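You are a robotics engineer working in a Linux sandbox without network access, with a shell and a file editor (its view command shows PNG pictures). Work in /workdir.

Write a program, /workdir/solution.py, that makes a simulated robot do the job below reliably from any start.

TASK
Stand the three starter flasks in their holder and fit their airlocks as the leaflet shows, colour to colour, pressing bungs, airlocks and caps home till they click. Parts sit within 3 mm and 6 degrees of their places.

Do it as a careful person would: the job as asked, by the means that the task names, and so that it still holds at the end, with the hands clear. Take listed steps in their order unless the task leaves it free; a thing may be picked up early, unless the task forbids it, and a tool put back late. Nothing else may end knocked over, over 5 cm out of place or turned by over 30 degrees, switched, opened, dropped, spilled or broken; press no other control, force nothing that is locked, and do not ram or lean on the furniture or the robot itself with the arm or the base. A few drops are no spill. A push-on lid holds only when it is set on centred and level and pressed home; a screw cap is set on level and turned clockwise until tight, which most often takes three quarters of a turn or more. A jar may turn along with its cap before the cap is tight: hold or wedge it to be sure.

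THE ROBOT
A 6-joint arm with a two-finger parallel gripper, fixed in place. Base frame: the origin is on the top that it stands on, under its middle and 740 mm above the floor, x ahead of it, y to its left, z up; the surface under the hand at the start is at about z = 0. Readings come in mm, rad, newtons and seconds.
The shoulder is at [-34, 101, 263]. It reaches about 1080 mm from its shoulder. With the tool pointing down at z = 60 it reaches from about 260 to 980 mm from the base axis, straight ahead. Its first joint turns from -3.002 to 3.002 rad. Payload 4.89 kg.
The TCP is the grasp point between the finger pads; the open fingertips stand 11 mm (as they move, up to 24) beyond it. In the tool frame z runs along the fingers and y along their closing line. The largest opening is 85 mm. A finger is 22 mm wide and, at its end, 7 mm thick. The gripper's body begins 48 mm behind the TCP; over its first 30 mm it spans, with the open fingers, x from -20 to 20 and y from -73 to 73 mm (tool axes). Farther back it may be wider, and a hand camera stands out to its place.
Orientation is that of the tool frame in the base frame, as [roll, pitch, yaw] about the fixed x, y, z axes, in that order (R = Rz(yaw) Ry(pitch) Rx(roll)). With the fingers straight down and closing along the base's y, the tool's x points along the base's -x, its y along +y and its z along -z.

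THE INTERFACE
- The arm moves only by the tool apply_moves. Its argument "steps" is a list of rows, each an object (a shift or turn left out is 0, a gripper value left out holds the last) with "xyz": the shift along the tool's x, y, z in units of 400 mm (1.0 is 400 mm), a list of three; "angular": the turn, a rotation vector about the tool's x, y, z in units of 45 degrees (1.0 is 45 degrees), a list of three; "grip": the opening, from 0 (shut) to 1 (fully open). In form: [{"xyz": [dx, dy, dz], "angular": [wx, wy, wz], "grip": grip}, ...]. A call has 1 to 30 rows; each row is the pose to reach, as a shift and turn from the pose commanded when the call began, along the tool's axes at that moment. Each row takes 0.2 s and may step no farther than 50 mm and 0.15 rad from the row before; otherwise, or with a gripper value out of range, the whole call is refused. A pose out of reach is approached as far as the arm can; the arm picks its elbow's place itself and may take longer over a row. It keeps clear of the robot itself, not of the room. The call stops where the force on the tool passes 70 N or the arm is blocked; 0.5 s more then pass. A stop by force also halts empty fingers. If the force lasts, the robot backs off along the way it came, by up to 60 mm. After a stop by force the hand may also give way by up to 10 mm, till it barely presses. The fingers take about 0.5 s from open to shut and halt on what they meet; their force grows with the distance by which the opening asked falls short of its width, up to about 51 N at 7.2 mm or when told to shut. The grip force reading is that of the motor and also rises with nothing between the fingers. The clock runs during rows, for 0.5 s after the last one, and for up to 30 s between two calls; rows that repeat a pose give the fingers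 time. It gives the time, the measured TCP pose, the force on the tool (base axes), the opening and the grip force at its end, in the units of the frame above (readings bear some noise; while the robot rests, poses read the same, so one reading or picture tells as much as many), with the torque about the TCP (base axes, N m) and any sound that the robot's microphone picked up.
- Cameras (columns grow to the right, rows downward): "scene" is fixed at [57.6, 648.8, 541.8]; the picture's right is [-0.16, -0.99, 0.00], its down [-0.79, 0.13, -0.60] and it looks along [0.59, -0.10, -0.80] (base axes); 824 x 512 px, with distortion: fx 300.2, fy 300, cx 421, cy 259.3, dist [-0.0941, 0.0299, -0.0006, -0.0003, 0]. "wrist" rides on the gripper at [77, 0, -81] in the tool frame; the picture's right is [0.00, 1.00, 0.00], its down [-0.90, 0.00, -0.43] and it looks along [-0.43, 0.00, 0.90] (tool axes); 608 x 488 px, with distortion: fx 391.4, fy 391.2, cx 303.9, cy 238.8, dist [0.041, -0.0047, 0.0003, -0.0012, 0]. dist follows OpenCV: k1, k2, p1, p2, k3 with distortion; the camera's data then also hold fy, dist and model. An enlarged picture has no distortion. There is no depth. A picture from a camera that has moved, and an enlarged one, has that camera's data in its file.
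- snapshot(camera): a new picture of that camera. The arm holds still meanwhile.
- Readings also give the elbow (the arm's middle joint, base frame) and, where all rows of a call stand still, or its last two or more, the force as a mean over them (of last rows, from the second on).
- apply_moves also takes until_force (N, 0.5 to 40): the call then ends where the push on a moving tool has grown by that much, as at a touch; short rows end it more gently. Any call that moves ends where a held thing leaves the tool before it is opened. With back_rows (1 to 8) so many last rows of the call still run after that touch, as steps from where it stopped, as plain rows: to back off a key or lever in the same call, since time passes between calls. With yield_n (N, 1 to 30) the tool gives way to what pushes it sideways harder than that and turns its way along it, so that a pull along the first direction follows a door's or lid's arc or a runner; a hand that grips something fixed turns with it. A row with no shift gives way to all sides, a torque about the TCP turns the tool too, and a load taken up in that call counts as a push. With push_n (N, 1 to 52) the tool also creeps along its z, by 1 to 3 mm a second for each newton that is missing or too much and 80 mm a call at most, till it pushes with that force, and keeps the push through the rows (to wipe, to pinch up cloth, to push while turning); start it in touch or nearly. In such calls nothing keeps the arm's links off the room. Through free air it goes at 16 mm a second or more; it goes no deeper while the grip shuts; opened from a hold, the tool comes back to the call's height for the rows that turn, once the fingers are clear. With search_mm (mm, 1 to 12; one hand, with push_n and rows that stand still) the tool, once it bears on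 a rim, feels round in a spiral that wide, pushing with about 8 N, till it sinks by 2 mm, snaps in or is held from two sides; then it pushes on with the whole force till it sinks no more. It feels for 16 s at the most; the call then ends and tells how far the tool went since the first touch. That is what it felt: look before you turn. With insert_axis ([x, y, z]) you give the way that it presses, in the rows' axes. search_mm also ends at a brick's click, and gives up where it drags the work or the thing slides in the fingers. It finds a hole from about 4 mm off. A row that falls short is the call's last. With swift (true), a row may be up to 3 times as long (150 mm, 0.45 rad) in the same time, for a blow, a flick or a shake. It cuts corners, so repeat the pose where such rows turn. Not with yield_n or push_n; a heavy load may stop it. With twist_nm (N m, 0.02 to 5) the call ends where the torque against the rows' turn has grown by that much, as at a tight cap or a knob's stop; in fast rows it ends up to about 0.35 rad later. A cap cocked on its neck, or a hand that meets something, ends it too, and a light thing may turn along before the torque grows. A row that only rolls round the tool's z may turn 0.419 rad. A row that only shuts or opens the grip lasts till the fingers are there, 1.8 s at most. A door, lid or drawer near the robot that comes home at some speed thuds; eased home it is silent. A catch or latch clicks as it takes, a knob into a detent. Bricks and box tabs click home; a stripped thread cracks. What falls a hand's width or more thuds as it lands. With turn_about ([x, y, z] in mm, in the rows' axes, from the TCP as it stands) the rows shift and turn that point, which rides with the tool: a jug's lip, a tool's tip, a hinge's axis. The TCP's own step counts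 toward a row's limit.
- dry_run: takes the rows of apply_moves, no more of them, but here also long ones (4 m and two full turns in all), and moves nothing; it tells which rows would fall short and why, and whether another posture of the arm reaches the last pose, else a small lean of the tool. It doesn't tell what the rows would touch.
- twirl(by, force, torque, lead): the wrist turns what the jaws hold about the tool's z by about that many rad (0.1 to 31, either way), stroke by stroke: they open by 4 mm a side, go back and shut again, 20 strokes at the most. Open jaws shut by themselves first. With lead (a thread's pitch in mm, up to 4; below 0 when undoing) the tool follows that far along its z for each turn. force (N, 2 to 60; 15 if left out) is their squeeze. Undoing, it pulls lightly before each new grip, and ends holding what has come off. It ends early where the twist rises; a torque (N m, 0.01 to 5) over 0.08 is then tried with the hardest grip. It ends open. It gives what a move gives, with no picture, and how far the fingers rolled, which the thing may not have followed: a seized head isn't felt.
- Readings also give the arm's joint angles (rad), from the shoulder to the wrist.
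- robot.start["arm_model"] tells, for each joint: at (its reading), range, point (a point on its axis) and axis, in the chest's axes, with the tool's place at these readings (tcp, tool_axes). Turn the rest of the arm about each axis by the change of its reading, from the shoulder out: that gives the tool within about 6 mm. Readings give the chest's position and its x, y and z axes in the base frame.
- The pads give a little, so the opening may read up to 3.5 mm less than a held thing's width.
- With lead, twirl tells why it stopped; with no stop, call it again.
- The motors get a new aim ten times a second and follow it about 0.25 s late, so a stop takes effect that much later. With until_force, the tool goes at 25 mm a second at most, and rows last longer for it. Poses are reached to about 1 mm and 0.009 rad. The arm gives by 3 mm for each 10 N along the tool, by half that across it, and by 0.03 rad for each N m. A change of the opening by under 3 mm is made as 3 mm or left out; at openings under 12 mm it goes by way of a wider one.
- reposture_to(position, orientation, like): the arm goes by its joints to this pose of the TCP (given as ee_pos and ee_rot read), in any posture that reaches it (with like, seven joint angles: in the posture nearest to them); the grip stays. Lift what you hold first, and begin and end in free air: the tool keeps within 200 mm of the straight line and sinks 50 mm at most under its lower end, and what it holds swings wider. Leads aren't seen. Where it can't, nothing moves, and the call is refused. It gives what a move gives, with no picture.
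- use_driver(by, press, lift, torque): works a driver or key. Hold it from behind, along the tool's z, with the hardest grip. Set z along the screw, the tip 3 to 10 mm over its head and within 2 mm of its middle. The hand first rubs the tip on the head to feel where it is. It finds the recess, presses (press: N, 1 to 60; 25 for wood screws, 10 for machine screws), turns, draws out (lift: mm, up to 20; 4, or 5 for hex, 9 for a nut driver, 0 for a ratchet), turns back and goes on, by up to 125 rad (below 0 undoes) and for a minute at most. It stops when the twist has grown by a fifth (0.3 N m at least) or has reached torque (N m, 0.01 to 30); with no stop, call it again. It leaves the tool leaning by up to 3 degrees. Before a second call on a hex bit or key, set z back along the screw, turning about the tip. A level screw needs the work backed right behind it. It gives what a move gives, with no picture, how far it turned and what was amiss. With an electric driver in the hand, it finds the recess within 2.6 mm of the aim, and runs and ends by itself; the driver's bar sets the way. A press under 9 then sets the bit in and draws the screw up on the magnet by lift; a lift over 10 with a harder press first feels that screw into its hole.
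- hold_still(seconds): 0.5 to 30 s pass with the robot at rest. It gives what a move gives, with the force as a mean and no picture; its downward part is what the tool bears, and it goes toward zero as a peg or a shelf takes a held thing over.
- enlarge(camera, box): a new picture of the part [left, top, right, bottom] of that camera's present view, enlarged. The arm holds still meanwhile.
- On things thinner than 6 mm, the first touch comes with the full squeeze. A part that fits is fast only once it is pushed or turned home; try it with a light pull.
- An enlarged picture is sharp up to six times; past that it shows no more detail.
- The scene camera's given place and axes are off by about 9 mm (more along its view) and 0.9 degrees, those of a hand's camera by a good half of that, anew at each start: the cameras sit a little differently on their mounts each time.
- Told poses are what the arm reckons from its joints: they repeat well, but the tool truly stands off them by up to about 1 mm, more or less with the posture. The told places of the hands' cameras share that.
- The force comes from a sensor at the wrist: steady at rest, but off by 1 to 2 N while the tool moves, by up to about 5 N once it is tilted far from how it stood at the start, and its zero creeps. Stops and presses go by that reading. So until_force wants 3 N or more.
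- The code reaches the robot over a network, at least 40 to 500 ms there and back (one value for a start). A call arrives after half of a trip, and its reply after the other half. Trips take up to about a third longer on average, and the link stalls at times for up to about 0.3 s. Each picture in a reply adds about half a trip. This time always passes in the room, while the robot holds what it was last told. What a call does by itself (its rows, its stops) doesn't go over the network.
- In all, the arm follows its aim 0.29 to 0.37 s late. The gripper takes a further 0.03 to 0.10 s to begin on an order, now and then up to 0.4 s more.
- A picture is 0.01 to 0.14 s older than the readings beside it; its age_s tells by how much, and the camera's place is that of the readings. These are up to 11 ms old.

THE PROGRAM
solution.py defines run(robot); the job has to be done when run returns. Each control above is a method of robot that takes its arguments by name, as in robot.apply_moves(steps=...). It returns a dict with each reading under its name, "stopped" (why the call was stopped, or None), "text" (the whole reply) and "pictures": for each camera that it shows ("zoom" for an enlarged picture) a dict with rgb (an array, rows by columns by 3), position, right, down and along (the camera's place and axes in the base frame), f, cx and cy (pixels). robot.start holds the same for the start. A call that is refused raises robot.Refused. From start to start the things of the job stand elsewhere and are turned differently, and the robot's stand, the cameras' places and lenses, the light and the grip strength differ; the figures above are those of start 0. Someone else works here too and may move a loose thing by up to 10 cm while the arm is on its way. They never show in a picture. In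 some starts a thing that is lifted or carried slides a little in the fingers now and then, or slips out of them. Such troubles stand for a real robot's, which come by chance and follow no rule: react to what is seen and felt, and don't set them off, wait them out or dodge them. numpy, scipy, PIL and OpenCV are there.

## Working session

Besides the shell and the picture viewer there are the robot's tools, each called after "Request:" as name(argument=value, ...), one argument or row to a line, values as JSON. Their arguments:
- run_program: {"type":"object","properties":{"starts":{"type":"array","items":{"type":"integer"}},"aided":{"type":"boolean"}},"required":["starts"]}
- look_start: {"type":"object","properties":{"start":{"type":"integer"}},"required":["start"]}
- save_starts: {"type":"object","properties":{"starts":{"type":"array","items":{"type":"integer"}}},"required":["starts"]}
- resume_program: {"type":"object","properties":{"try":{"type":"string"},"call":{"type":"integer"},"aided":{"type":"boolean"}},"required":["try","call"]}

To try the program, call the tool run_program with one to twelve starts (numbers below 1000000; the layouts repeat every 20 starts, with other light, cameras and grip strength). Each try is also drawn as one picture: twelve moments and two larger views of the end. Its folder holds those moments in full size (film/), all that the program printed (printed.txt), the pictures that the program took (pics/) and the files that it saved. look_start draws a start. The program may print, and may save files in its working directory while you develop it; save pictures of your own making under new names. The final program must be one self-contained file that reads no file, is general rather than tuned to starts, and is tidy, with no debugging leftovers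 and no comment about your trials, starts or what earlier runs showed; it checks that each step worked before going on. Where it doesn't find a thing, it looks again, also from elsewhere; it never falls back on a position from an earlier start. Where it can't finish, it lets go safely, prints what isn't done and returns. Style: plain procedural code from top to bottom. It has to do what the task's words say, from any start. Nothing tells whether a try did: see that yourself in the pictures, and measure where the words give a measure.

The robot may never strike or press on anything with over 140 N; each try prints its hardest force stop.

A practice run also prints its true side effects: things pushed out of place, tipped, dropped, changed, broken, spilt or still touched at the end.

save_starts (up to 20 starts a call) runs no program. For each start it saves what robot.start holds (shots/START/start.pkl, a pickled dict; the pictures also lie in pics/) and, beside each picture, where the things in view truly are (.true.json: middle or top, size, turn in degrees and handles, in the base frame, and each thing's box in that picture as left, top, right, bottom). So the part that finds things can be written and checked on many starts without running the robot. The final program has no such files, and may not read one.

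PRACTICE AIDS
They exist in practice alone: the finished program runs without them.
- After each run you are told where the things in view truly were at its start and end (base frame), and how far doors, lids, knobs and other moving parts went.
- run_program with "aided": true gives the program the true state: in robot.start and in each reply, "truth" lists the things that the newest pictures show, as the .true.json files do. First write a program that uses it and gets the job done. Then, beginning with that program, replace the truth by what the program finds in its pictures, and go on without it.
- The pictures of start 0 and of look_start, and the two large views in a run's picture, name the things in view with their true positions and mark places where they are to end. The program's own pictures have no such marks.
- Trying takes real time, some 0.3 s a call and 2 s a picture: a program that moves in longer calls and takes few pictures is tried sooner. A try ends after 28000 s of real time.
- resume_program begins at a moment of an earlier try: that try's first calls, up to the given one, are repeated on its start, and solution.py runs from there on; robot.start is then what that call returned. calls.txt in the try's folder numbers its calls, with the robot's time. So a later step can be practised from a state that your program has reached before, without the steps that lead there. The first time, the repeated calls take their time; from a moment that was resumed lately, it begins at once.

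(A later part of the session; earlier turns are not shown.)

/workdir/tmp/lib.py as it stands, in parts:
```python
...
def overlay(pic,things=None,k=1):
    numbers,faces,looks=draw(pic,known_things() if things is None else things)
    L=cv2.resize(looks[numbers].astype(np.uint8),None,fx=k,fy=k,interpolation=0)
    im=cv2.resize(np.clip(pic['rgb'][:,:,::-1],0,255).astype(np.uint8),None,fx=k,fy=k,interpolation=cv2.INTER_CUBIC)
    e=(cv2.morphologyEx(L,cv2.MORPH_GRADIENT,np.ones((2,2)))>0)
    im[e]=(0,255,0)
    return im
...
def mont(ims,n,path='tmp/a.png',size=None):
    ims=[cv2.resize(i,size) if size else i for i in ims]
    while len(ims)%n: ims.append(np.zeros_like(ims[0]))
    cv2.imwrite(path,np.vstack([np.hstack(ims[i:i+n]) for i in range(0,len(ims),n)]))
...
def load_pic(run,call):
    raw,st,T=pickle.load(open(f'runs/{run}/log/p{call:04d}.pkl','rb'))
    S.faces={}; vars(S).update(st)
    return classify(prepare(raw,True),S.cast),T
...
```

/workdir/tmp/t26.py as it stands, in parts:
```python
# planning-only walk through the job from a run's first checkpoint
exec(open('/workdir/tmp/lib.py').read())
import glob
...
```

```bash
cd /workdir; grep -B8 -A3 "RECOVER bell 232" runs/068_start141/full.txt | cut -c1-200; cat > tmp/t72.py <<'E'
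exec(open('/workdir/tmp/lib.py').read())
run=sys.argv[1]; ims=[]
for c in sys.argv[2:]:
    pic,T=load_pic(run,int(c)); im=overlay(pic); cv2.putText(im,c,(5,20),0,0.7,(255,255,255),2); ims.append(im)
mont(ims,2 if len(ims)<5 else 3)
E
ls runs/068_start141/log | sed -n '/p022/,/p0245/p' | tr '\n' ' '; python tmp/t72.py 068_start141 228 234 238 240
```

```text
  look 226: moved 99 [bell est [ 723.3 -439.3   21. ] tilt 0.0 err [-7.7  5.7 10. ] true tilt 90 z [-3.0, 24.0]]
  plan bell: lean -0 lowest 33 cost 0+12 open 39.5 away [ 0. -0. 70.]
    227 t417.2 n2  p [ 721.7 -438.8  125.5] off [-1.6  0.5 -1.4] F [ 0.4  0.4 -0.8] T [-0.05, 0.04, -0.03] w 39.6  
  look 228: moved 0 [bell est [ 722.8 -435.9   21. ] tilt 0.0 err [-8.2  9.1 10. ] true tilt 90 z [-3.0, 24.0]]
    229 t418.9 n2  p [ 722.4 -435.2   91.4] off [-1.5  1.  -2.1] F [ 0.2  0.2 -0.1] T [-0.03, 0.04, -0.01] w 39.6  
    230 t421.1 n2 {'until_force': 8} p [ 722.6 -435.6   57.8] off [-1.8  1.3 -1.2] F [ 0.4  0.4 -0.2] T [-0.03, 0.05, -0.03] w 39.6  
    231 t422.4 n1  p [ 722.6 -435.6   57.8] off [-1.8  1.3 -1.2] F [0.2 0.2 0. ] T [0.0, 0.02, -0.03] w 0.0  
    232 t423.6 n1  p [ 722.6 -435.6   57.8] off [-1.8  1.3 -1.2] F [ 0.3  0.3 -0.2] T [-0.02, 0.03, -0.03] w 40.0  
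  RECOVER bell 232 [ 722.6 -435.6   57.8] 40.0
    233 t425.4 n5  p [ 723.1 -436.   127.5] off [-1.3  0.9 -1.5] F [ 0.2  0.6 -0.6] T [-0.07, 0.05, -0.01] w 40.0  
  SEARCH bell 233
    234 t427.3 n5  p [ 699.9 -453.8  299.2] off [-0.8  0.3 -1.3] F [-0.6 -0.3 -0.1] T [0.05, -0.07, -0.04] w 40.0  
p0222.pkl p0224.pkl p0226.pkl p0228.pkl p0235.pkl p0237.pkl p0239.pkl p0241.pkl p0243.pkl p0245.pkl Traceback (most recent call last):
  File "/workdir/tmp/t72.py", line 4, in <module>
    pic,T=load_pic(run,int(c)); im=overlay(pic); cv2.putText(im,c,(5,20),0,0.7,(255,255,255),2); ims.append(im)
          ~~~~~~~~^^^^^^^^^^^^
  File "<string>", line 58, in load_pic
FileNotFoundError: [Errno 2] No such file or directory: 'runs/068_start141/log/p0234.pkl'
```

```bash
cd /workdir; grep -B22 "RECOVER bell 232" runs/068_start141/full.txt | grep -v '^    ' | cut -c1-200;  python tmp/t72.py 068_start141 222 224 226 228 235 239
```

```text
  done clicked [blue airlock est [ 652.  -257.2  176.6] tilt 0.1 err [-0.  -0.2 -0.4] true tilt 0 z [130.0, 224.0]]
  plan bell: lean -0 lowest 33 cost 0+0 open 39.5 away [ 0.  0. 70.]
== fit bell red call 222 t 405.5 cpu 48
  plan bell: lean -0 lowest 33 cost 0+0 open 39.5 away [ 0.  0. 70.]
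  look 224: moved 99 [bell est [ 721.3 -447.    21. ] tilt 0.0 err [-9.7 -2.  10. ] true tilt 90 z [-3.0, 24.0]]
  plan bell: lean -0 lowest 33 cost 0+40 open 39.5 away [-0. -0. 70.]
  look 226: moved 99 [bell est [ 723.3 -439.3   21. ] tilt 0.0 err [-7.7  5.7 10. ] true tilt 90 z [-3.0, 24.0]]
  plan bell: lean -0 lowest 33 cost 0+12 open 39.5 away [ 0. -0. 70.]
  look 228: moved 0 [bell est [ 722.8 -435.9   21. ] tilt 0.0 err [-8.2  9.1 10. ] true tilt 90 z [-3.0, 24.0]]
  RECOVER bell 232 [ 722.6 -435.6   57.8] 40.0
```

View /workdir/tmp/a.png

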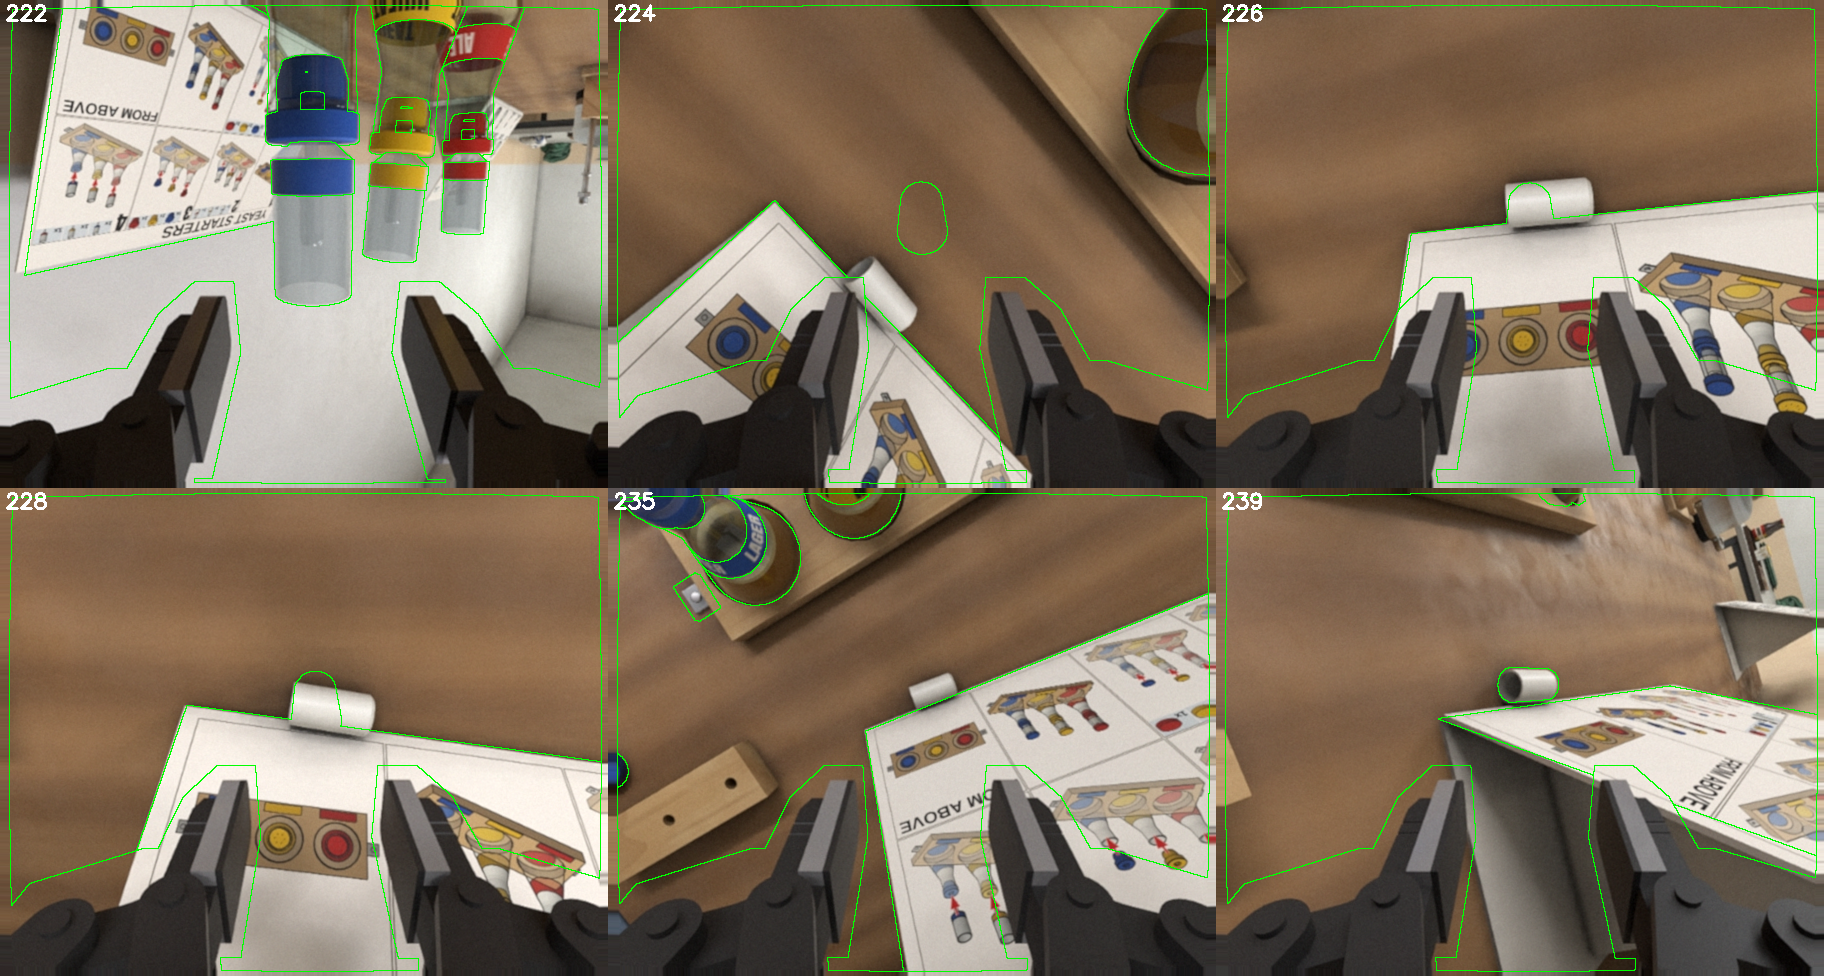

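```bash
cd /workdir; ls; cat build.sh; wc -l dev/*; cat dev/p1_geometry.py dev/p2_motion.py
```

```text
build.sh
dev
pics
runs
shots
solution.py
start0
tmp
#!/bin/bash
# build.sh            -> final program
# build.sh V [RESUME] [EXTRA] -> with development hooks
cd /workdir
cat dev/p1_geometry.py dev/p2_motion.py dev/p3_vision.py dev/p4_plan.py dev/p5_job.py > solution.py
if [ -n "$1" ]; then
  echo -e "\nVERBOSE = $1\nRESUME = '$2'" >> solution.py
  cat dev/dev.py >> solution.py
  if [ -n "$3" ]; then cat $3 >> solution.py; fi
fi
python -c "import ast;ast.parse(open('solution.py').read())"
    79 dev/base0.py
   105 dev/dev.py
    20 dev/e1.py
    44 dev/e2.py
    19 dev/e3.py
   304 dev/p1_geometry.py
   203 dev/p2_motion.py
   532 dev/p3_vision.py
   172 dev/p4_plan.py
   508 dev/p5_job.py
    38 dev/survey0.py
    34 dev/x_exp.py
    36 dev/x_shapes.py
     3 dev/x_survey.py
  2097 total
"""Stand three flasks in their holder, then fit bungs, airlocks, bells and caps, colour to colour.

Lengths are in mm, angles in rad, forces in N. A thing is a dict with its kind, its colour and its
pose: "o" is the middle of its lower end and "R" its axes, of which z runs up through it.
"""
import types

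import cv2
import numpy as np
from scipy.sparse.csgraph import dijkstra
from scipy.spatial.transform import Rotation

S = types.SimpleNamespace()  # what is known of the robot and the bench
UP = np.array([0.0, 0.0, 1.0])
COLOURS = ("red", "yellow", "blue")


class Trouble(Exception):
    """A step did not work."""


# ---------------------------------------------------------------- shapes of the things

# Each part is a stack of cones: (lower height, its radius, upper height, its radius, how it looks).
CONES = {
    "flask": [(0, 36, 10, 42.5, "glass"), (10, 42.5, 59.5, 29.45, "glass"), (59.5, 29.45, 81.6, 22.95, "colour"),
              (81.6, 22.95, 103, 17, "glass"), (103, 17, 140, 18.5, "glass")],
    "bung": [(0, 12.3, 6.8, 14.55, "colour"), (6.8, 14.55, 21, 14.55, "colour"), (21, 19.5, 31, 19.5, "colour"),
             (31, 19.5, 32, 18.5, "colour")],
    "airlock": [(0, 3.45, 8, 4.65, "grey"), (8, 4.65, 28, 4.65, "grey"), (28, 9.6, 35, 17, "grey"),
                (35, 17.65, 48.8, 17.65, "colour"), (48.8, 17.05, 94, 17.05, "grey")],
    "bell": [(0, 11, 40, 11, "grey"), (40, 11, 42, 9, "grey")],
    "cap": [(0, 20.2, 11, 20.2, "colour"), (11, 20.2, 12, 19.2, "colour")],
}
# The outline that the hand keeps clear of: (heights, radii).
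OUTLINE = {
    "flask": ((0, 8, 14, 103, 140), (36, 42.5, 42.5, 19, 19)),
    "bung": ((0, 18, 32), (14, 19.5, 19.5)),
    "airlock": ((0, 25, 33, 94), (4.5, 5, 17, 17)),
    "bell": ((0, 42), (11, 11)),
    "cap": ((0, 12), (20.2, 20.2)),
}
# A part on its side: (the rise of its axis, the height of its lower end's middle).
LYING = {"flask": (-0.18, 43.6), "bung": (0.33, 11.3), "airlock": (0, 17), "bell": (0, 11), "cap": (0, 20.2)}
PITCH, POCKET_FLOOR, HOLDER_TOP = 108.0, 6.0, 22.0
STAND_SIZE = np.array([184.0, 56.0, 36.0])
LEAFLET_WIDTH, LEAFLET_LENGTH, LEAFLET_LEAN = 420.0, 297.0, 0.47
# The holder's x runs from red to blue and its y toward the wall. The arm stays short of the wall
# and above the gear that stands at both ends of the bench: boxes as (low corner, high corner).
WALL = 440.0
BENCH_GEAR = [((470, -30, 0), (640, 160, 106)), ((640, -20, 0), (1300, 440, 275)),
              ((-1100, -360, 0), (-600, 0, 250))]
UNSEEN = [((-420, -350, 0), (640, 440, 150)), ((-340, 240, 0), (300, 440, 275))]  # until it has been looked at
WORK_AREA = ((-470.0, -345.0), (530.0, 430.0))


def unit(v):
    return v / np.linalg.norm(v, axis=-1, keepdims=True)


def turn(rotation_vector):
    return Rotation.from_rotvec(rotation_vector).as_matrix()


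def turn_vector(R):
    return Rotation.from_matrix(R).as_rotvec()


def angle_between(a, b):
    return np.arccos(np.clip(np.sum(unit(a) * unit(b), -1), -1, 1))


def align(a, b):
    """The smallest turn that takes direction a to direction b."""
    normal = np.cross(a, b)
    if np.linalg.norm(normal) < 1e-9:
        normal = np.cross(a, [0.6, 0.48, 0.64])
    return turn(unit(normal) * angle_between(a, b))


def level(yaw):
    return np.array([np.cos(yaw), np.sin(yaw), 0.0])


def lying_axis(kind, heading):
    return np.cos(LYING[kind][0]) * heading + np.sin(LYING[kind][0]) * UP


def new_thing(kind, colour, o, R):
    return {"kind": kind, "colour": colour, "o": np.array(o, float), "R": R, "state": "loose"}


def known_things():
    """All things whose place is known, but for the bells that are inside their airlocks."""
    return [S.holder] + S.fixtures + [part for part in S.parts if part["state"] != "lost"
                                      and (part["kind"], part["state"]) != ("bell", "fitted")]


def name_of(thing):
    return "bell" if thing["kind"] == "bell" else f"{thing['colour']} {thing['kind']}"


def axis_of(thing):
    return thing["R"][:, 2]


def is_upright(thing):
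    return bool(axis_of(thing)[2] > 0.95)


def yaw_of(thing):
    return np.arctan2(thing["R"][1, 0], thing["R"][0, 0])


def length_of(thing):
    return OUTLINE[thing["kind"]][0][-1]


def on_axis(thing, height):
    return thing["o"] + height * axis_of(thing)


def middle_of(thing):
    return on_axis(thing, length_of(thing) / 2)


def turned_round(thing):
    """The same thing with its ends exchanged."""
    return dict(thing, o=on_axis(thing, length_of(thing)), R=thing["R"] * (1, -1, -1))


def to_world(thing, points):
    return thing["o"] + np.asarray(points, float) @ thing["R"].T


def to_local(thing, points):
    return (points - thing["o"]) @ thing["R"]


def circle(radius, height, count):
    a = np.arange(count) * 2 * np.pi / count
    return np.stack([radius * np.cos(a), radius * np.sin(a), np.full(count, float(height))], 1)


def pocket_x(colour):
    return (COLOURS.index(colour) - 1) * PITCH


def box_distance(points, low, high):
    d = np.maximum(np.asarray(low) - points, points - np.asarray(high))
    return np.linalg.norm(np.maximum(d, 0), axis=-1) + np.minimum(d.max(-1), 0)


def distance_to(thing, points):
    """About how far the points lie outside a thing."""
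    p = to_local(thing, points)
    if thing["kind"] == "holder":
        block = box_distance(p, (-163, -69, -20), (163, 55, HOLDER_TOP))
        brackets = box_distance(p, (-185, -20, -20), (185, 20, 12))
        across = np.hypot(p[..., 0] - PITCH * np.clip(np.round(p[..., 0] / PITCH), -1, 1), p[..., 1])
        return np.maximum(np.minimum(block, brackets), np.minimum(41 - across, p[..., 2] - POCKET_FLOOR))
    if thing["kind"] == "stand":
        return box_distance(p, STAND_SIZE * (-0.5, -0.5, -1), STAND_SIZE * (0.5, 0.5, 1))
    if thing["kind"] == "leaflet":
        block = box_distance(p, (-LEAFLET_WIDTH / 2 - 4, -6, -20), (LEAFLET_WIDTH / 2 + 4, 200, 270))
        return np.maximum(block, p[..., 2] * np.sin(LEAFLET_LEAN) - p[..., 1] * np.cos(LEAFLET_LEAN) - 6)
    heights, radii = OUTLINE[thing["kind"]]
    out = np.hypot(p[..., 0], p[..., 1]) - np.interp(p[..., 2], heights, radii)
    beyond = np.maximum(-p[..., 2], p[..., 2] - heights[-1])
    return np.hypot(np.maximum(out, 0), np.maximum(beyond, 0)) + np.minimum(np.maximum(out, beyond), 0)


def is_on_bench(place):
    """Whether a part can be at a place: over the table, and not in the robot's foot or among the leaflet's pictures."""
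    bench = to_local(S.holder, place)[:2]
    return (np.all(bench > WORK_AREA[0]) and np.all(bench < WORK_AREA[1]) and np.linalg.norm(place[:2]) > 135
            and all(distance_to(thing, place) > -10 for thing in S.fixtures if thing["kind"] == "leaflet"))


def skin(thing):
    """Points on a part's surface, in its own axes."""
    heights, radii = OUTLINE[thing["kind"]]
    levels = np.union1d(heights, np.arange(0, heights[-1], 24))
    return np.vstack([circle(np.interp(h, heights, radii), h, 12) for h in levels])


# ---------------------------------------------------------------- the arm

SHOULDER = np.array([60.0, 0.0, 263.0])
UPPER_ARM, FOREARM, SIDE_OFFSET, WRIST_OFFSET, TOOL_LENGTH = 425.0, 392.0, 134.0, 100.0, 242.0
JOINT_LOW = np.array([-2.9, -1.6, 0.16, -1.1, 0.35, -2.98])
JOINT_HIGH = np.array([2.9, 1.9, 2.8, 4.7, 2.79, 2.98])
# Balls that cover the links: (along the upper arm, along the forearm, sideways, along the wrist, radius).
ARM_BALLS = np.array(
    [(x, 0, 138, 0, 56) for x in range(85, 426, 68)]
    + [(425, 0, n, 0, 58) for n in (50, 95)]
    + [(425, x, 7, 0, 46) for x in range(0, 393, 49)]
    + [(425, x, 10, 0, 66) for x in range(147, 393, 35)]
    + [(425, 392, 50, 0, 45), (425, 392, 95, 0, 44)]
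    + [(425, 392, 134, u, 45) for u in (-20, 20, 60, 100)], float)


def arm_axes(q):
    """For rows of joint angles: the directions of the links, the TCP and the tool's axes."""
    base, shoulder, elbow, pitch, swing, roll = (q[:, i:i + 1] for i in range(6))
    ahead = np.hstack([np.cos(base), np.sin(base), 0 * base])
    side = np.cross(UP, ahead)
    upper = np.sin(shoulder) * ahead + np.cos(shoulder) * UP
    fore = np.sin(shoulder + elbow) * ahead + np.cos(shoulder + elbow) * UP
    wrist = np.cos(shoulder + elbow - pitch) * ahead - np.sin(shoulder + elbow - pitch) * UP
    z = np.cos(swing) * side + np.sin(swing) * np.cross(side, wrist)
    x = -wrist * np.cos(roll) - np.cross(z, wrist) * np.sin(roll)
    p = SHOULDER + UPPER_ARM * upper + FOREARM * fore + SIDE_OFFSET * side + WRIST_OFFSET * wrist + TOOL_LENGTH * z
    return np.stack([upper, fore, side, wrist], 1), p, np.stack([x, np.cross(z, x), z], -1)


def joints_for(p, R):
    """Joint angles for rows of tool poses, with the elbow up; NaN where a pose is out of reach."""
    x, z = R[..., 0], R[..., 2]
    w = p - TOOL_LENGTH * z - SHOULDER
    with np.errstate(invalid="ignore"):
        base = np.arctan2(w[..., 1], w[..., 0]) - np.arcsin(SIDE_OFFSET / np.hypot(w[..., 0], w[..., 1]))
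        ahead = np.stack([np.cos(base), np.sin(base), 0 * base], -1)
        dip = np.arctan2(-np.sum(z * ahead, -1), -z[..., 2])
        wrist = np.cos(dip)[..., None] * ahead - np.sin(dip)[..., None] * UP
        out, up = np.sum((w - WRIST_OFFSET * wrist) * ahead, -1), (w - WRIST_OFFSET * wrist)[..., 2]
        elbow = np.arccos((out ** 2 + up ** 2 - UPPER_ARM ** 2 - FOREARM ** 2) / (2 * UPPER_ARM * FOREARM))
        shoulder = np.arctan2(out, up) - np.arctan2(FOREARM * np.sin(elbow), UPPER_ARM + FOREARM * np.cos(elbow))
        swing = np.arccos(np.sum(z * np.cross(UP, ahead), -1))
    roll = np.arctan2(np.sum(np.cross(x, wrist) * z, -1), -np.sum(wrist * x, -1))
    q = np.stack([base, shoulder, elbow, shoulder + elbow - dip, swing, roll], -1)
    centre = (JOINT_LOW + JOINT_HIGH) / 2
    return (q - centre + np.pi) % (2 * np.pi) - np.pi + centre


def in_range(q):
    return np.all((q >= JOINT_LOW) & (q <= JOINT_HIGH), -1)


def elbow_room(q):
    """For rows of joint angles: how much nearer to the wall the elbow, which stands out sideways, may come.

    The arm is mounted so that it can always turn while its upper arm stands upright."""
    housing = to_local(S.holder, SHOULDER + (UPPER_ARM, 0, 188, 0) @ arm_axes(q)[0])
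    return max(WALL - S.doubt - 66, to_local(S.holder, SHOULDER)[1] + 189) - housing[:, 1]


def fingertip(opening):
    """How far the fingertips stand beyond the TCP."""
    return np.interp(opening, (0, 20, 30, 41, 60, 85), (23.7, 24, 23.3, 22.2, 18.6, 11))


def hand_balls(opening):
    """Balls that cover the hand, as (x, y, z, radius) in the tool's axes; the 24 of the fingers come first."""
    y, z = opening / 2, fingertip(opening)
    fingers = [(x * (11 - r), side * (y + r), z - back, r) for side in (-1, 1) for x in (-1, 0, 1)
               for back, r in ((3, 3.2), (9, 5.6), (19, 6.8), (31, 7))]
    links = [(x, side * (y + out), z - back, r) for side in (-1, 1) for x in (-7, 7)
             for out, back, r in ((11, 42, 11), (19, 54, 13))]
    knuckles = [(x, side * 44, depth, 19) for side in (-1, 1) for x in (-4, 4) for depth in (-62, -92)]
    body = [(0, 0, -72, 26), (0, 0, -105, 41), (0, 0, -140, 43), (0, 0, -175, 44), (0, 0, -215, 44), (0, 0, -262, 45),
            (82, 0, -92, 28), (50, 0, -110, 24), (-36, 0, -88, 22), (-36, 0, -104, 22)]
    return np.array(fingers + links + knuckles + body, float)


def clearance(q, opening, held=None, touching=()):
    """For rows of joint angles: how far the fingers and their load stay from all that they aren't meant to be
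    touching, and how far the rest of the arm stays from everything."""
    links, p, R = arm_axes(q)
    hand = hand_balls(opening)
    fine = 24
    if held is not None:
        points = to_world(held, skin(held))
        hand = np.vstack([np.c_[points, np.zeros(len(points))], hand])
        fine += len(points)
    hand_points = p[:, None] + hand[:, :3] @ R.transpose(0, 2, 1)
    arm_points = SHOULDER + ARM_BALLS[:, :4] @ links
    points = np.concatenate([hand_points, arm_points], 1)
    radii = np.r_[hand[:, 3], ARM_BALLS[:, 4]]

    # Gaps count several times over where the hand has to come close: to the table, and to what it handles.
    bench = to_local(S.holder, points)
    d = points[..., 2] - radii
    d[:, :fine] = 4 * d[:, :fine] + 2
    d = np.minimum(d, WALL - S.doubt - bench[..., 1] - radii)
    for low, high in S.keep_out:
        d = np.minimum(d, box_distance(bench, low, high) - radii)
    foot = np.maximum(np.hypot(points[..., 0], points[..., 1]) - 155, points[..., 2] - 70)
    plate = box_distance(points, (-135, -215, 67), (152, 132, 102))
    mast = np.hypot(points[..., 0] + 90, points[..., 1] + 170) - 35
    d = np.minimum(d, np.minimum.reduce([foot, plate, mast]) - radii)
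    for thing in known_things():
        if thing is not S.held:
            handled = any(thing is other for other in touching)
            near = points[..., 2] - radii < (330 if thing["kind"] == "leaflet" else thing["o"][2] + 200)
            near[:, :fine] &= not handled
            gaps = distance_to(thing, points[near]) - radii[np.nonzero(near)[1]]
            d[near] = np.minimum(d[near], gaps * (3 if handled and thing["kind"] in CONES else 1))

    own = np.r_[:fine:5, fine:len(hand)]
    gaps = np.linalg.norm(hand_points[:, own, None] - arm_points[:, None, :16], axis=-1)
    gaps = (gaps - hand[own, 3, None] - ARM_BALLS[:16, 4]).min((1, 2))
    pedestal = (np.hypot(hand_points[..., 0] - SHOULDER[0], hand_points[..., 1]) - 75 - hand[:, 3]).min(1)
    return d[:, :fine].min(1), np.minimum.reduce([d[:, fine:].min(1), gaps - 6, pedestal])


# ---------------------------------------------------------------- moving

ROW_MM, ROW_RAD = 47.0, 0.14
JOINT_LEVER = np.array([800.0, 700.0, 520.0, 330.0, 330.0, 260.0])
TRAVEL_MARGIN = 18.0


def set_pose(p, R):
    S.p, S.R = p, R
    if S.held is not None:
        S.held["o"], S.held["R"] = p + R @ S.grasp["o"], R @ S.grasp["R"]


def note(reply):
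    """Keep a reply's readings."""
    S.reply = reply
    set_pose(np.array(reply["ee_pos"], float), Rotation.from_euler("xyz", reply["ee_rot"]).as_matrix())
    S.force = np.array(reply["wrist_force"], float)
    S.width, S.joints = reply["grip_width"], np.delete(reply["joint angles"], 2)
    S.clicked = S.clicked or any(sound in str(reply.get("heard")) for sound in ("snap", "click"))


def send(poses, **options):
    """Take the tool through the poses; False if it was stopped or fell short."""
    for first in range(0, len(poses), 30):
        batch = poses[first:first + 30]
        rows = [{"xyz": (S.aim_R.T @ (p - S.aim_p) / 400).tolist(),
                 "angular": (turn_vector(S.aim_R.T @ R) / (np.pi / 4)).tolist(),
                 "grip": S.opening / 85} for p, R in batch]
        try:
            note(S.robot.apply_moves(steps=rows, **options))
        except S.robot.Refused as refusal:
            raise Trouble(f"a move was refused ({refusal})")
        S.aim_p, S.aim_R = batch[-1]
        if S.reply["stopped"] or "out of reach" in S.reply["text"]:
            S.aim_p, S.aim_R = S.p, S.R
            return False
    return True


def straight(p0, R0, p1, R1, step):
    """Poses along a straight line, without its first."""
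    twist = turn_vector(R1 @ R0.T)
    count = int(max(1, np.ceil(np.linalg.norm(p1 - p0) / step), np.ceil(np.linalg.norm(twist) / ROW_RAD)))
    return [(p0 + s * (p1 - p0), turn(s * twist) @ R0) for s in np.arange(1, count + 1) / count]


def slide(p, R=None, step=25.0, **options):
    """Take the tool's aim straight to a pose."""
    return send(straight(S.aim_p, S.aim_R, p, S.aim_R if R is None else R, step), **options)


def steer(p, R, **options):
    """Take the tool itself straight to a pose, allowing for how far it now stands off its aim."""
    return slide(p + S.aim_p - S.p, R @ S.R.T @ S.aim_R, **options)


def set_opening(opening):
    S.opening = float(np.clip(opening, 0, 85))
    send([(S.aim_p, S.aim_R)])


def carries_flask():
    return S.held is not None and S.held["kind"] == "flask" and is_upright(S.grasp["origin"])


def travel_slack(q):
    """For rows of joint angles, by how much the needs of free travel are exceeded: to keep clear of things, to pass
    over the loose ones wherever they may have been moved, to keep a held flask upright and the elbow off the wall."""
    fingers, rest = clearance(q, max(S.width, S.opening), S.grasp)
    _, p, R = arm_axes(q)
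    points = hand_balls(S.width)[:, :3] if S.held is None else to_world(S.grasp, skin(S.grasp))
    flasks_about = S.held is None and any(part["kind"] == "flask" and part["state"] != "fitted" for part in S.parts)
    height = p[:, 2] + (R[:, 2] @ points.T).min(1) - (145 if flasks_about else 50)
    upright = 0 * height
    if carries_flask():
        upright = 200 * (0.2 - angle_between(R @ axis_of(S.grasp), UP))
    return np.stack([np.minimum(fingers, rest + 4) - TRAVEL_MARGIN, height, upright, elbow_room(q)], 1)


def way_stations(ends, spread, count):
    """Postures to travel by: above and inside both ends and upright along the wall, or else scattered between them."""
    if count:
        share = S.random.uniform(-0.1, 1.1, (count, 1))
        q = ends[0] + share * (ends[1] - ends[0]) + spread * S.random.normal(size=(count, 6))
        _, p, R = arm_axes(np.clip(q, JOINT_LOW, JOINT_HIGH))
        p[:, 2] = S.random.uniform(min(arm_axes(ends)[1][:, 2]), 480, count)
        if carries_flask():
            R = np.array([align(r @ axis_of(S.grasp), UP) @ r for r in R])
    else:
        _, p, R = arm_axes(ends)
        moves = [(up, inward) for up in (0, 35, 80, 140, 220) for inward in (0, 110, 240) if up or inward]
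        p = np.vstack([p + up * UP - inward * unit((p - SHOULDER) * (1, 1, 0)) for up, inward in moves])
        upright = ends + ends[:, 1:2] * (0, -1, 1, 0, 0, 0)
        upright[:, 0] = yaw_of(S.holder)
        _, along_wall, axes = arm_axes(upright)
        p, R = np.vstack([p, along_wall]), np.vstack([R] * len(moves) + [axes])
    q = joints_for(p, R)
    q = q[in_range(q)]
    return q[np.all(travel_slack(q) >= np.minimum(travel_slack(ends).min(0), 0), 1)] if len(q) else q


def find_route(start, goal):
    """Postures that lead clear of everything from start to goal, or None."""
    nodes = ends = np.array([start, goal])
    at_ends = travel_slack(ends) - (1, 3, 3, 1)
    checked = {}

    def is_free(a, b):
        q = np.linspace(nodes[a], nodes[b], int(np.linalg.norm((nodes[a] - nodes[b]) * JOINT_LEVER) / 20) + 3)
        from_ends = np.linalg.norm((q[:, None] - ends) * JOINT_LEVER, axis=-1)
        needed = (at_ends + from_ends[..., None] * (0.08, 0.3, 0.1, 0.01)).min(1)
        return np.all(travel_slack(q) >= np.minimum(needed, 0))

    for spread, count in ((0, 0), (0.25, 60), (0.5, 120), (0.9, 200)):
        nodes = np.vstack([nodes, way_stations(ends, spread, count)])
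        cost = np.linalg.norm((nodes[:, None] - nodes) * JOINT_LEVER, axis=-1) + 60
        for (a, b), free in checked.items():
            if not free:
                cost[a, b] = cost[b, a] = 0
        for _ in range(150):
            before = dijkstra(cost, indices=0, return_predecessors=True)[1]
            if before[1] < 0:
                break
            path = [1]
            while path[0] != 0:
                path.insert(0, before[path[0]])
            for a, b in zip(path, path[1:]):
                if (a, b) not in checked:
                    checked[a, b] = is_free(a, b)
                if not checked[a, b]:
                    cost[a, b] = cost[b, a] = 0
                    break
            else:
                return nodes[path]
    return None


def take_working_posture():
    """Swing an arm that stands in another posture, as with its wrist turned over, off the wall and bring it round there."""
    ahead, away = arm_axes(S.joints[None])[1][0] - SHOULDER, to_world(S.holder, (0, -150, 0)) - SHOULDER
    swing = np.arctan2(np.cross(ahead, away)[2], ahead[:2] @ away[:2])
    _, points, axes = arm_axes(S.joints + np.linspace(0, swing, int(abs(swing) / 0.05) + 2)[:, None] * (1, 0, 0, 0, 0, 0))
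    send(list(zip(points, axes)))
    q = np.array([np.arctan2(away[1], away[0]) - 0.27, 0, np.pi / 2, np.pi / 2, np.pi / 2, 0])
    _, (p,), (R,) = arm_axes(q[None])
    try:
        note(S.robot.reposture_to(position=p.tolist(), orientation=Rotation.from_matrix(R).as_euler("xyz").tolist(),
                                  like=np.insert(q, 2, 0).tolist()))
    except S.robot.Refused as refusal:
        raise Trouble(f"the arm could not take its working posture ({refusal})")
    S.aim_p, S.aim_R = S.p, S.R


def travel(p, R):
    """Take the tool to a pose in free air, round whatever is in the way."""
    if abs(S.joints - joints_for(S.p, S.R)).max() > 1:
        take_working_posture()
    route = find_route(joints_for(S.aim_p, S.aim_R), joints_for(p, R))
    if route is None:
        raise Trouble("no free way for the arm")
    poses = []
    for a, b in zip(route, route[1:]):
        _, points, axes = arm_axes(np.linspace(a, b, 41))
        shifts = np.linalg.norm(np.diff(points, axis=0), axis=1) / ROW_MM
        turns = np.linalg.norm(turn_vector(axes[1:] @ axes[:-1].transpose(0, 2, 1)), axis=1) / ROW_RAD
        effort = np.r_[0, np.cumsum(np.maximum(shifts, turns) + 1e-6)]
        shares = np.interp(np.linspace(0, effort[-1], int(effort[-1] * 1.02) + 2)[1:], effort, np.linspace(0, 1, 41))
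        _, points, axes = arm_axes(a + shares[:, None] * (b - a))
        poses += list(zip(points, axes)) + [(points[-1], axes[-1])]
    if not send(poses[:-1]):
        raise Trouble(f"the arm was stopped on its way ({S.reply['stopped'] or 'out of reach'})")
    if np.linalg.norm(S.p - S.aim_p) > 5 or np.linalg.norm(turn_vector(S.R @ S.aim_R.T)) > 0.03:
        S.aim_p, S.aim_R = S.p, S.R


def viewpoint(target, distance, away_from=(), along=None):
    """A tool pose that shows the target to the hand's camera: not from the given directions, and from steeply above
    or else as nearly along a line as can be."""
    tilts, bearings, rolls = np.meshgrid(np.radians([4, 14, 24, 34, 44, 54]), np.arange(12) * np.pi / 6,
                                         np.arange(12) * np.pi / 6)
    tilts, bearings, rolls = tilts.ravel(), bearings.ravel(), rolls.ravel()
    outward = np.stack([np.sin(tilts) * np.cos(bearings), np.sin(tilts) * np.sin(bearings), np.cos(tilts)], 1)
    right = unit(np.cross(outward, np.stack([np.cos(rolls), np.sin(rolls), 0 * rolls], 1)))
    R = np.stack([right, np.cross(-outward, right), -outward], -1) @ turn([-0.1, 0, 0]) @ S.camera_axes
    p = target + distance * outward - R @ S.camera_place
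    q = joints_for(p, R)
    cost = np.linalg.norm((q - joints_for(S.aim_p, S.aim_R)) * JOINT_LEVER, axis=1) + 900 * tilts
    if along is not None:
        cost += 3000 * np.arccos(np.minimum(abs(outward @ along), 1))
    for direction in away_from:
        cost += 3000 * np.maximum(0.55 - angle_between(outward, direction), 0)
    possible = in_range(q) & (elbow_room(q) > 8)
    order = [i for i in np.argsort(cost) if possible[i]]
    for i in order[:300]:
        sight = target + np.arange(70, distance, 15)[:, None] * outward[i]
        blocked = any(distance_to(thing, sight).min() < 12 < distance_to(thing, target)
                      for thing in known_things() if thing is not S.held)
        if not blocked and np.all(travel_slack(q[i:i + 1]) >= (8, 0, 0, 0)):
            return p[i], R[i]
    raise Trouble("no place to look from")
```

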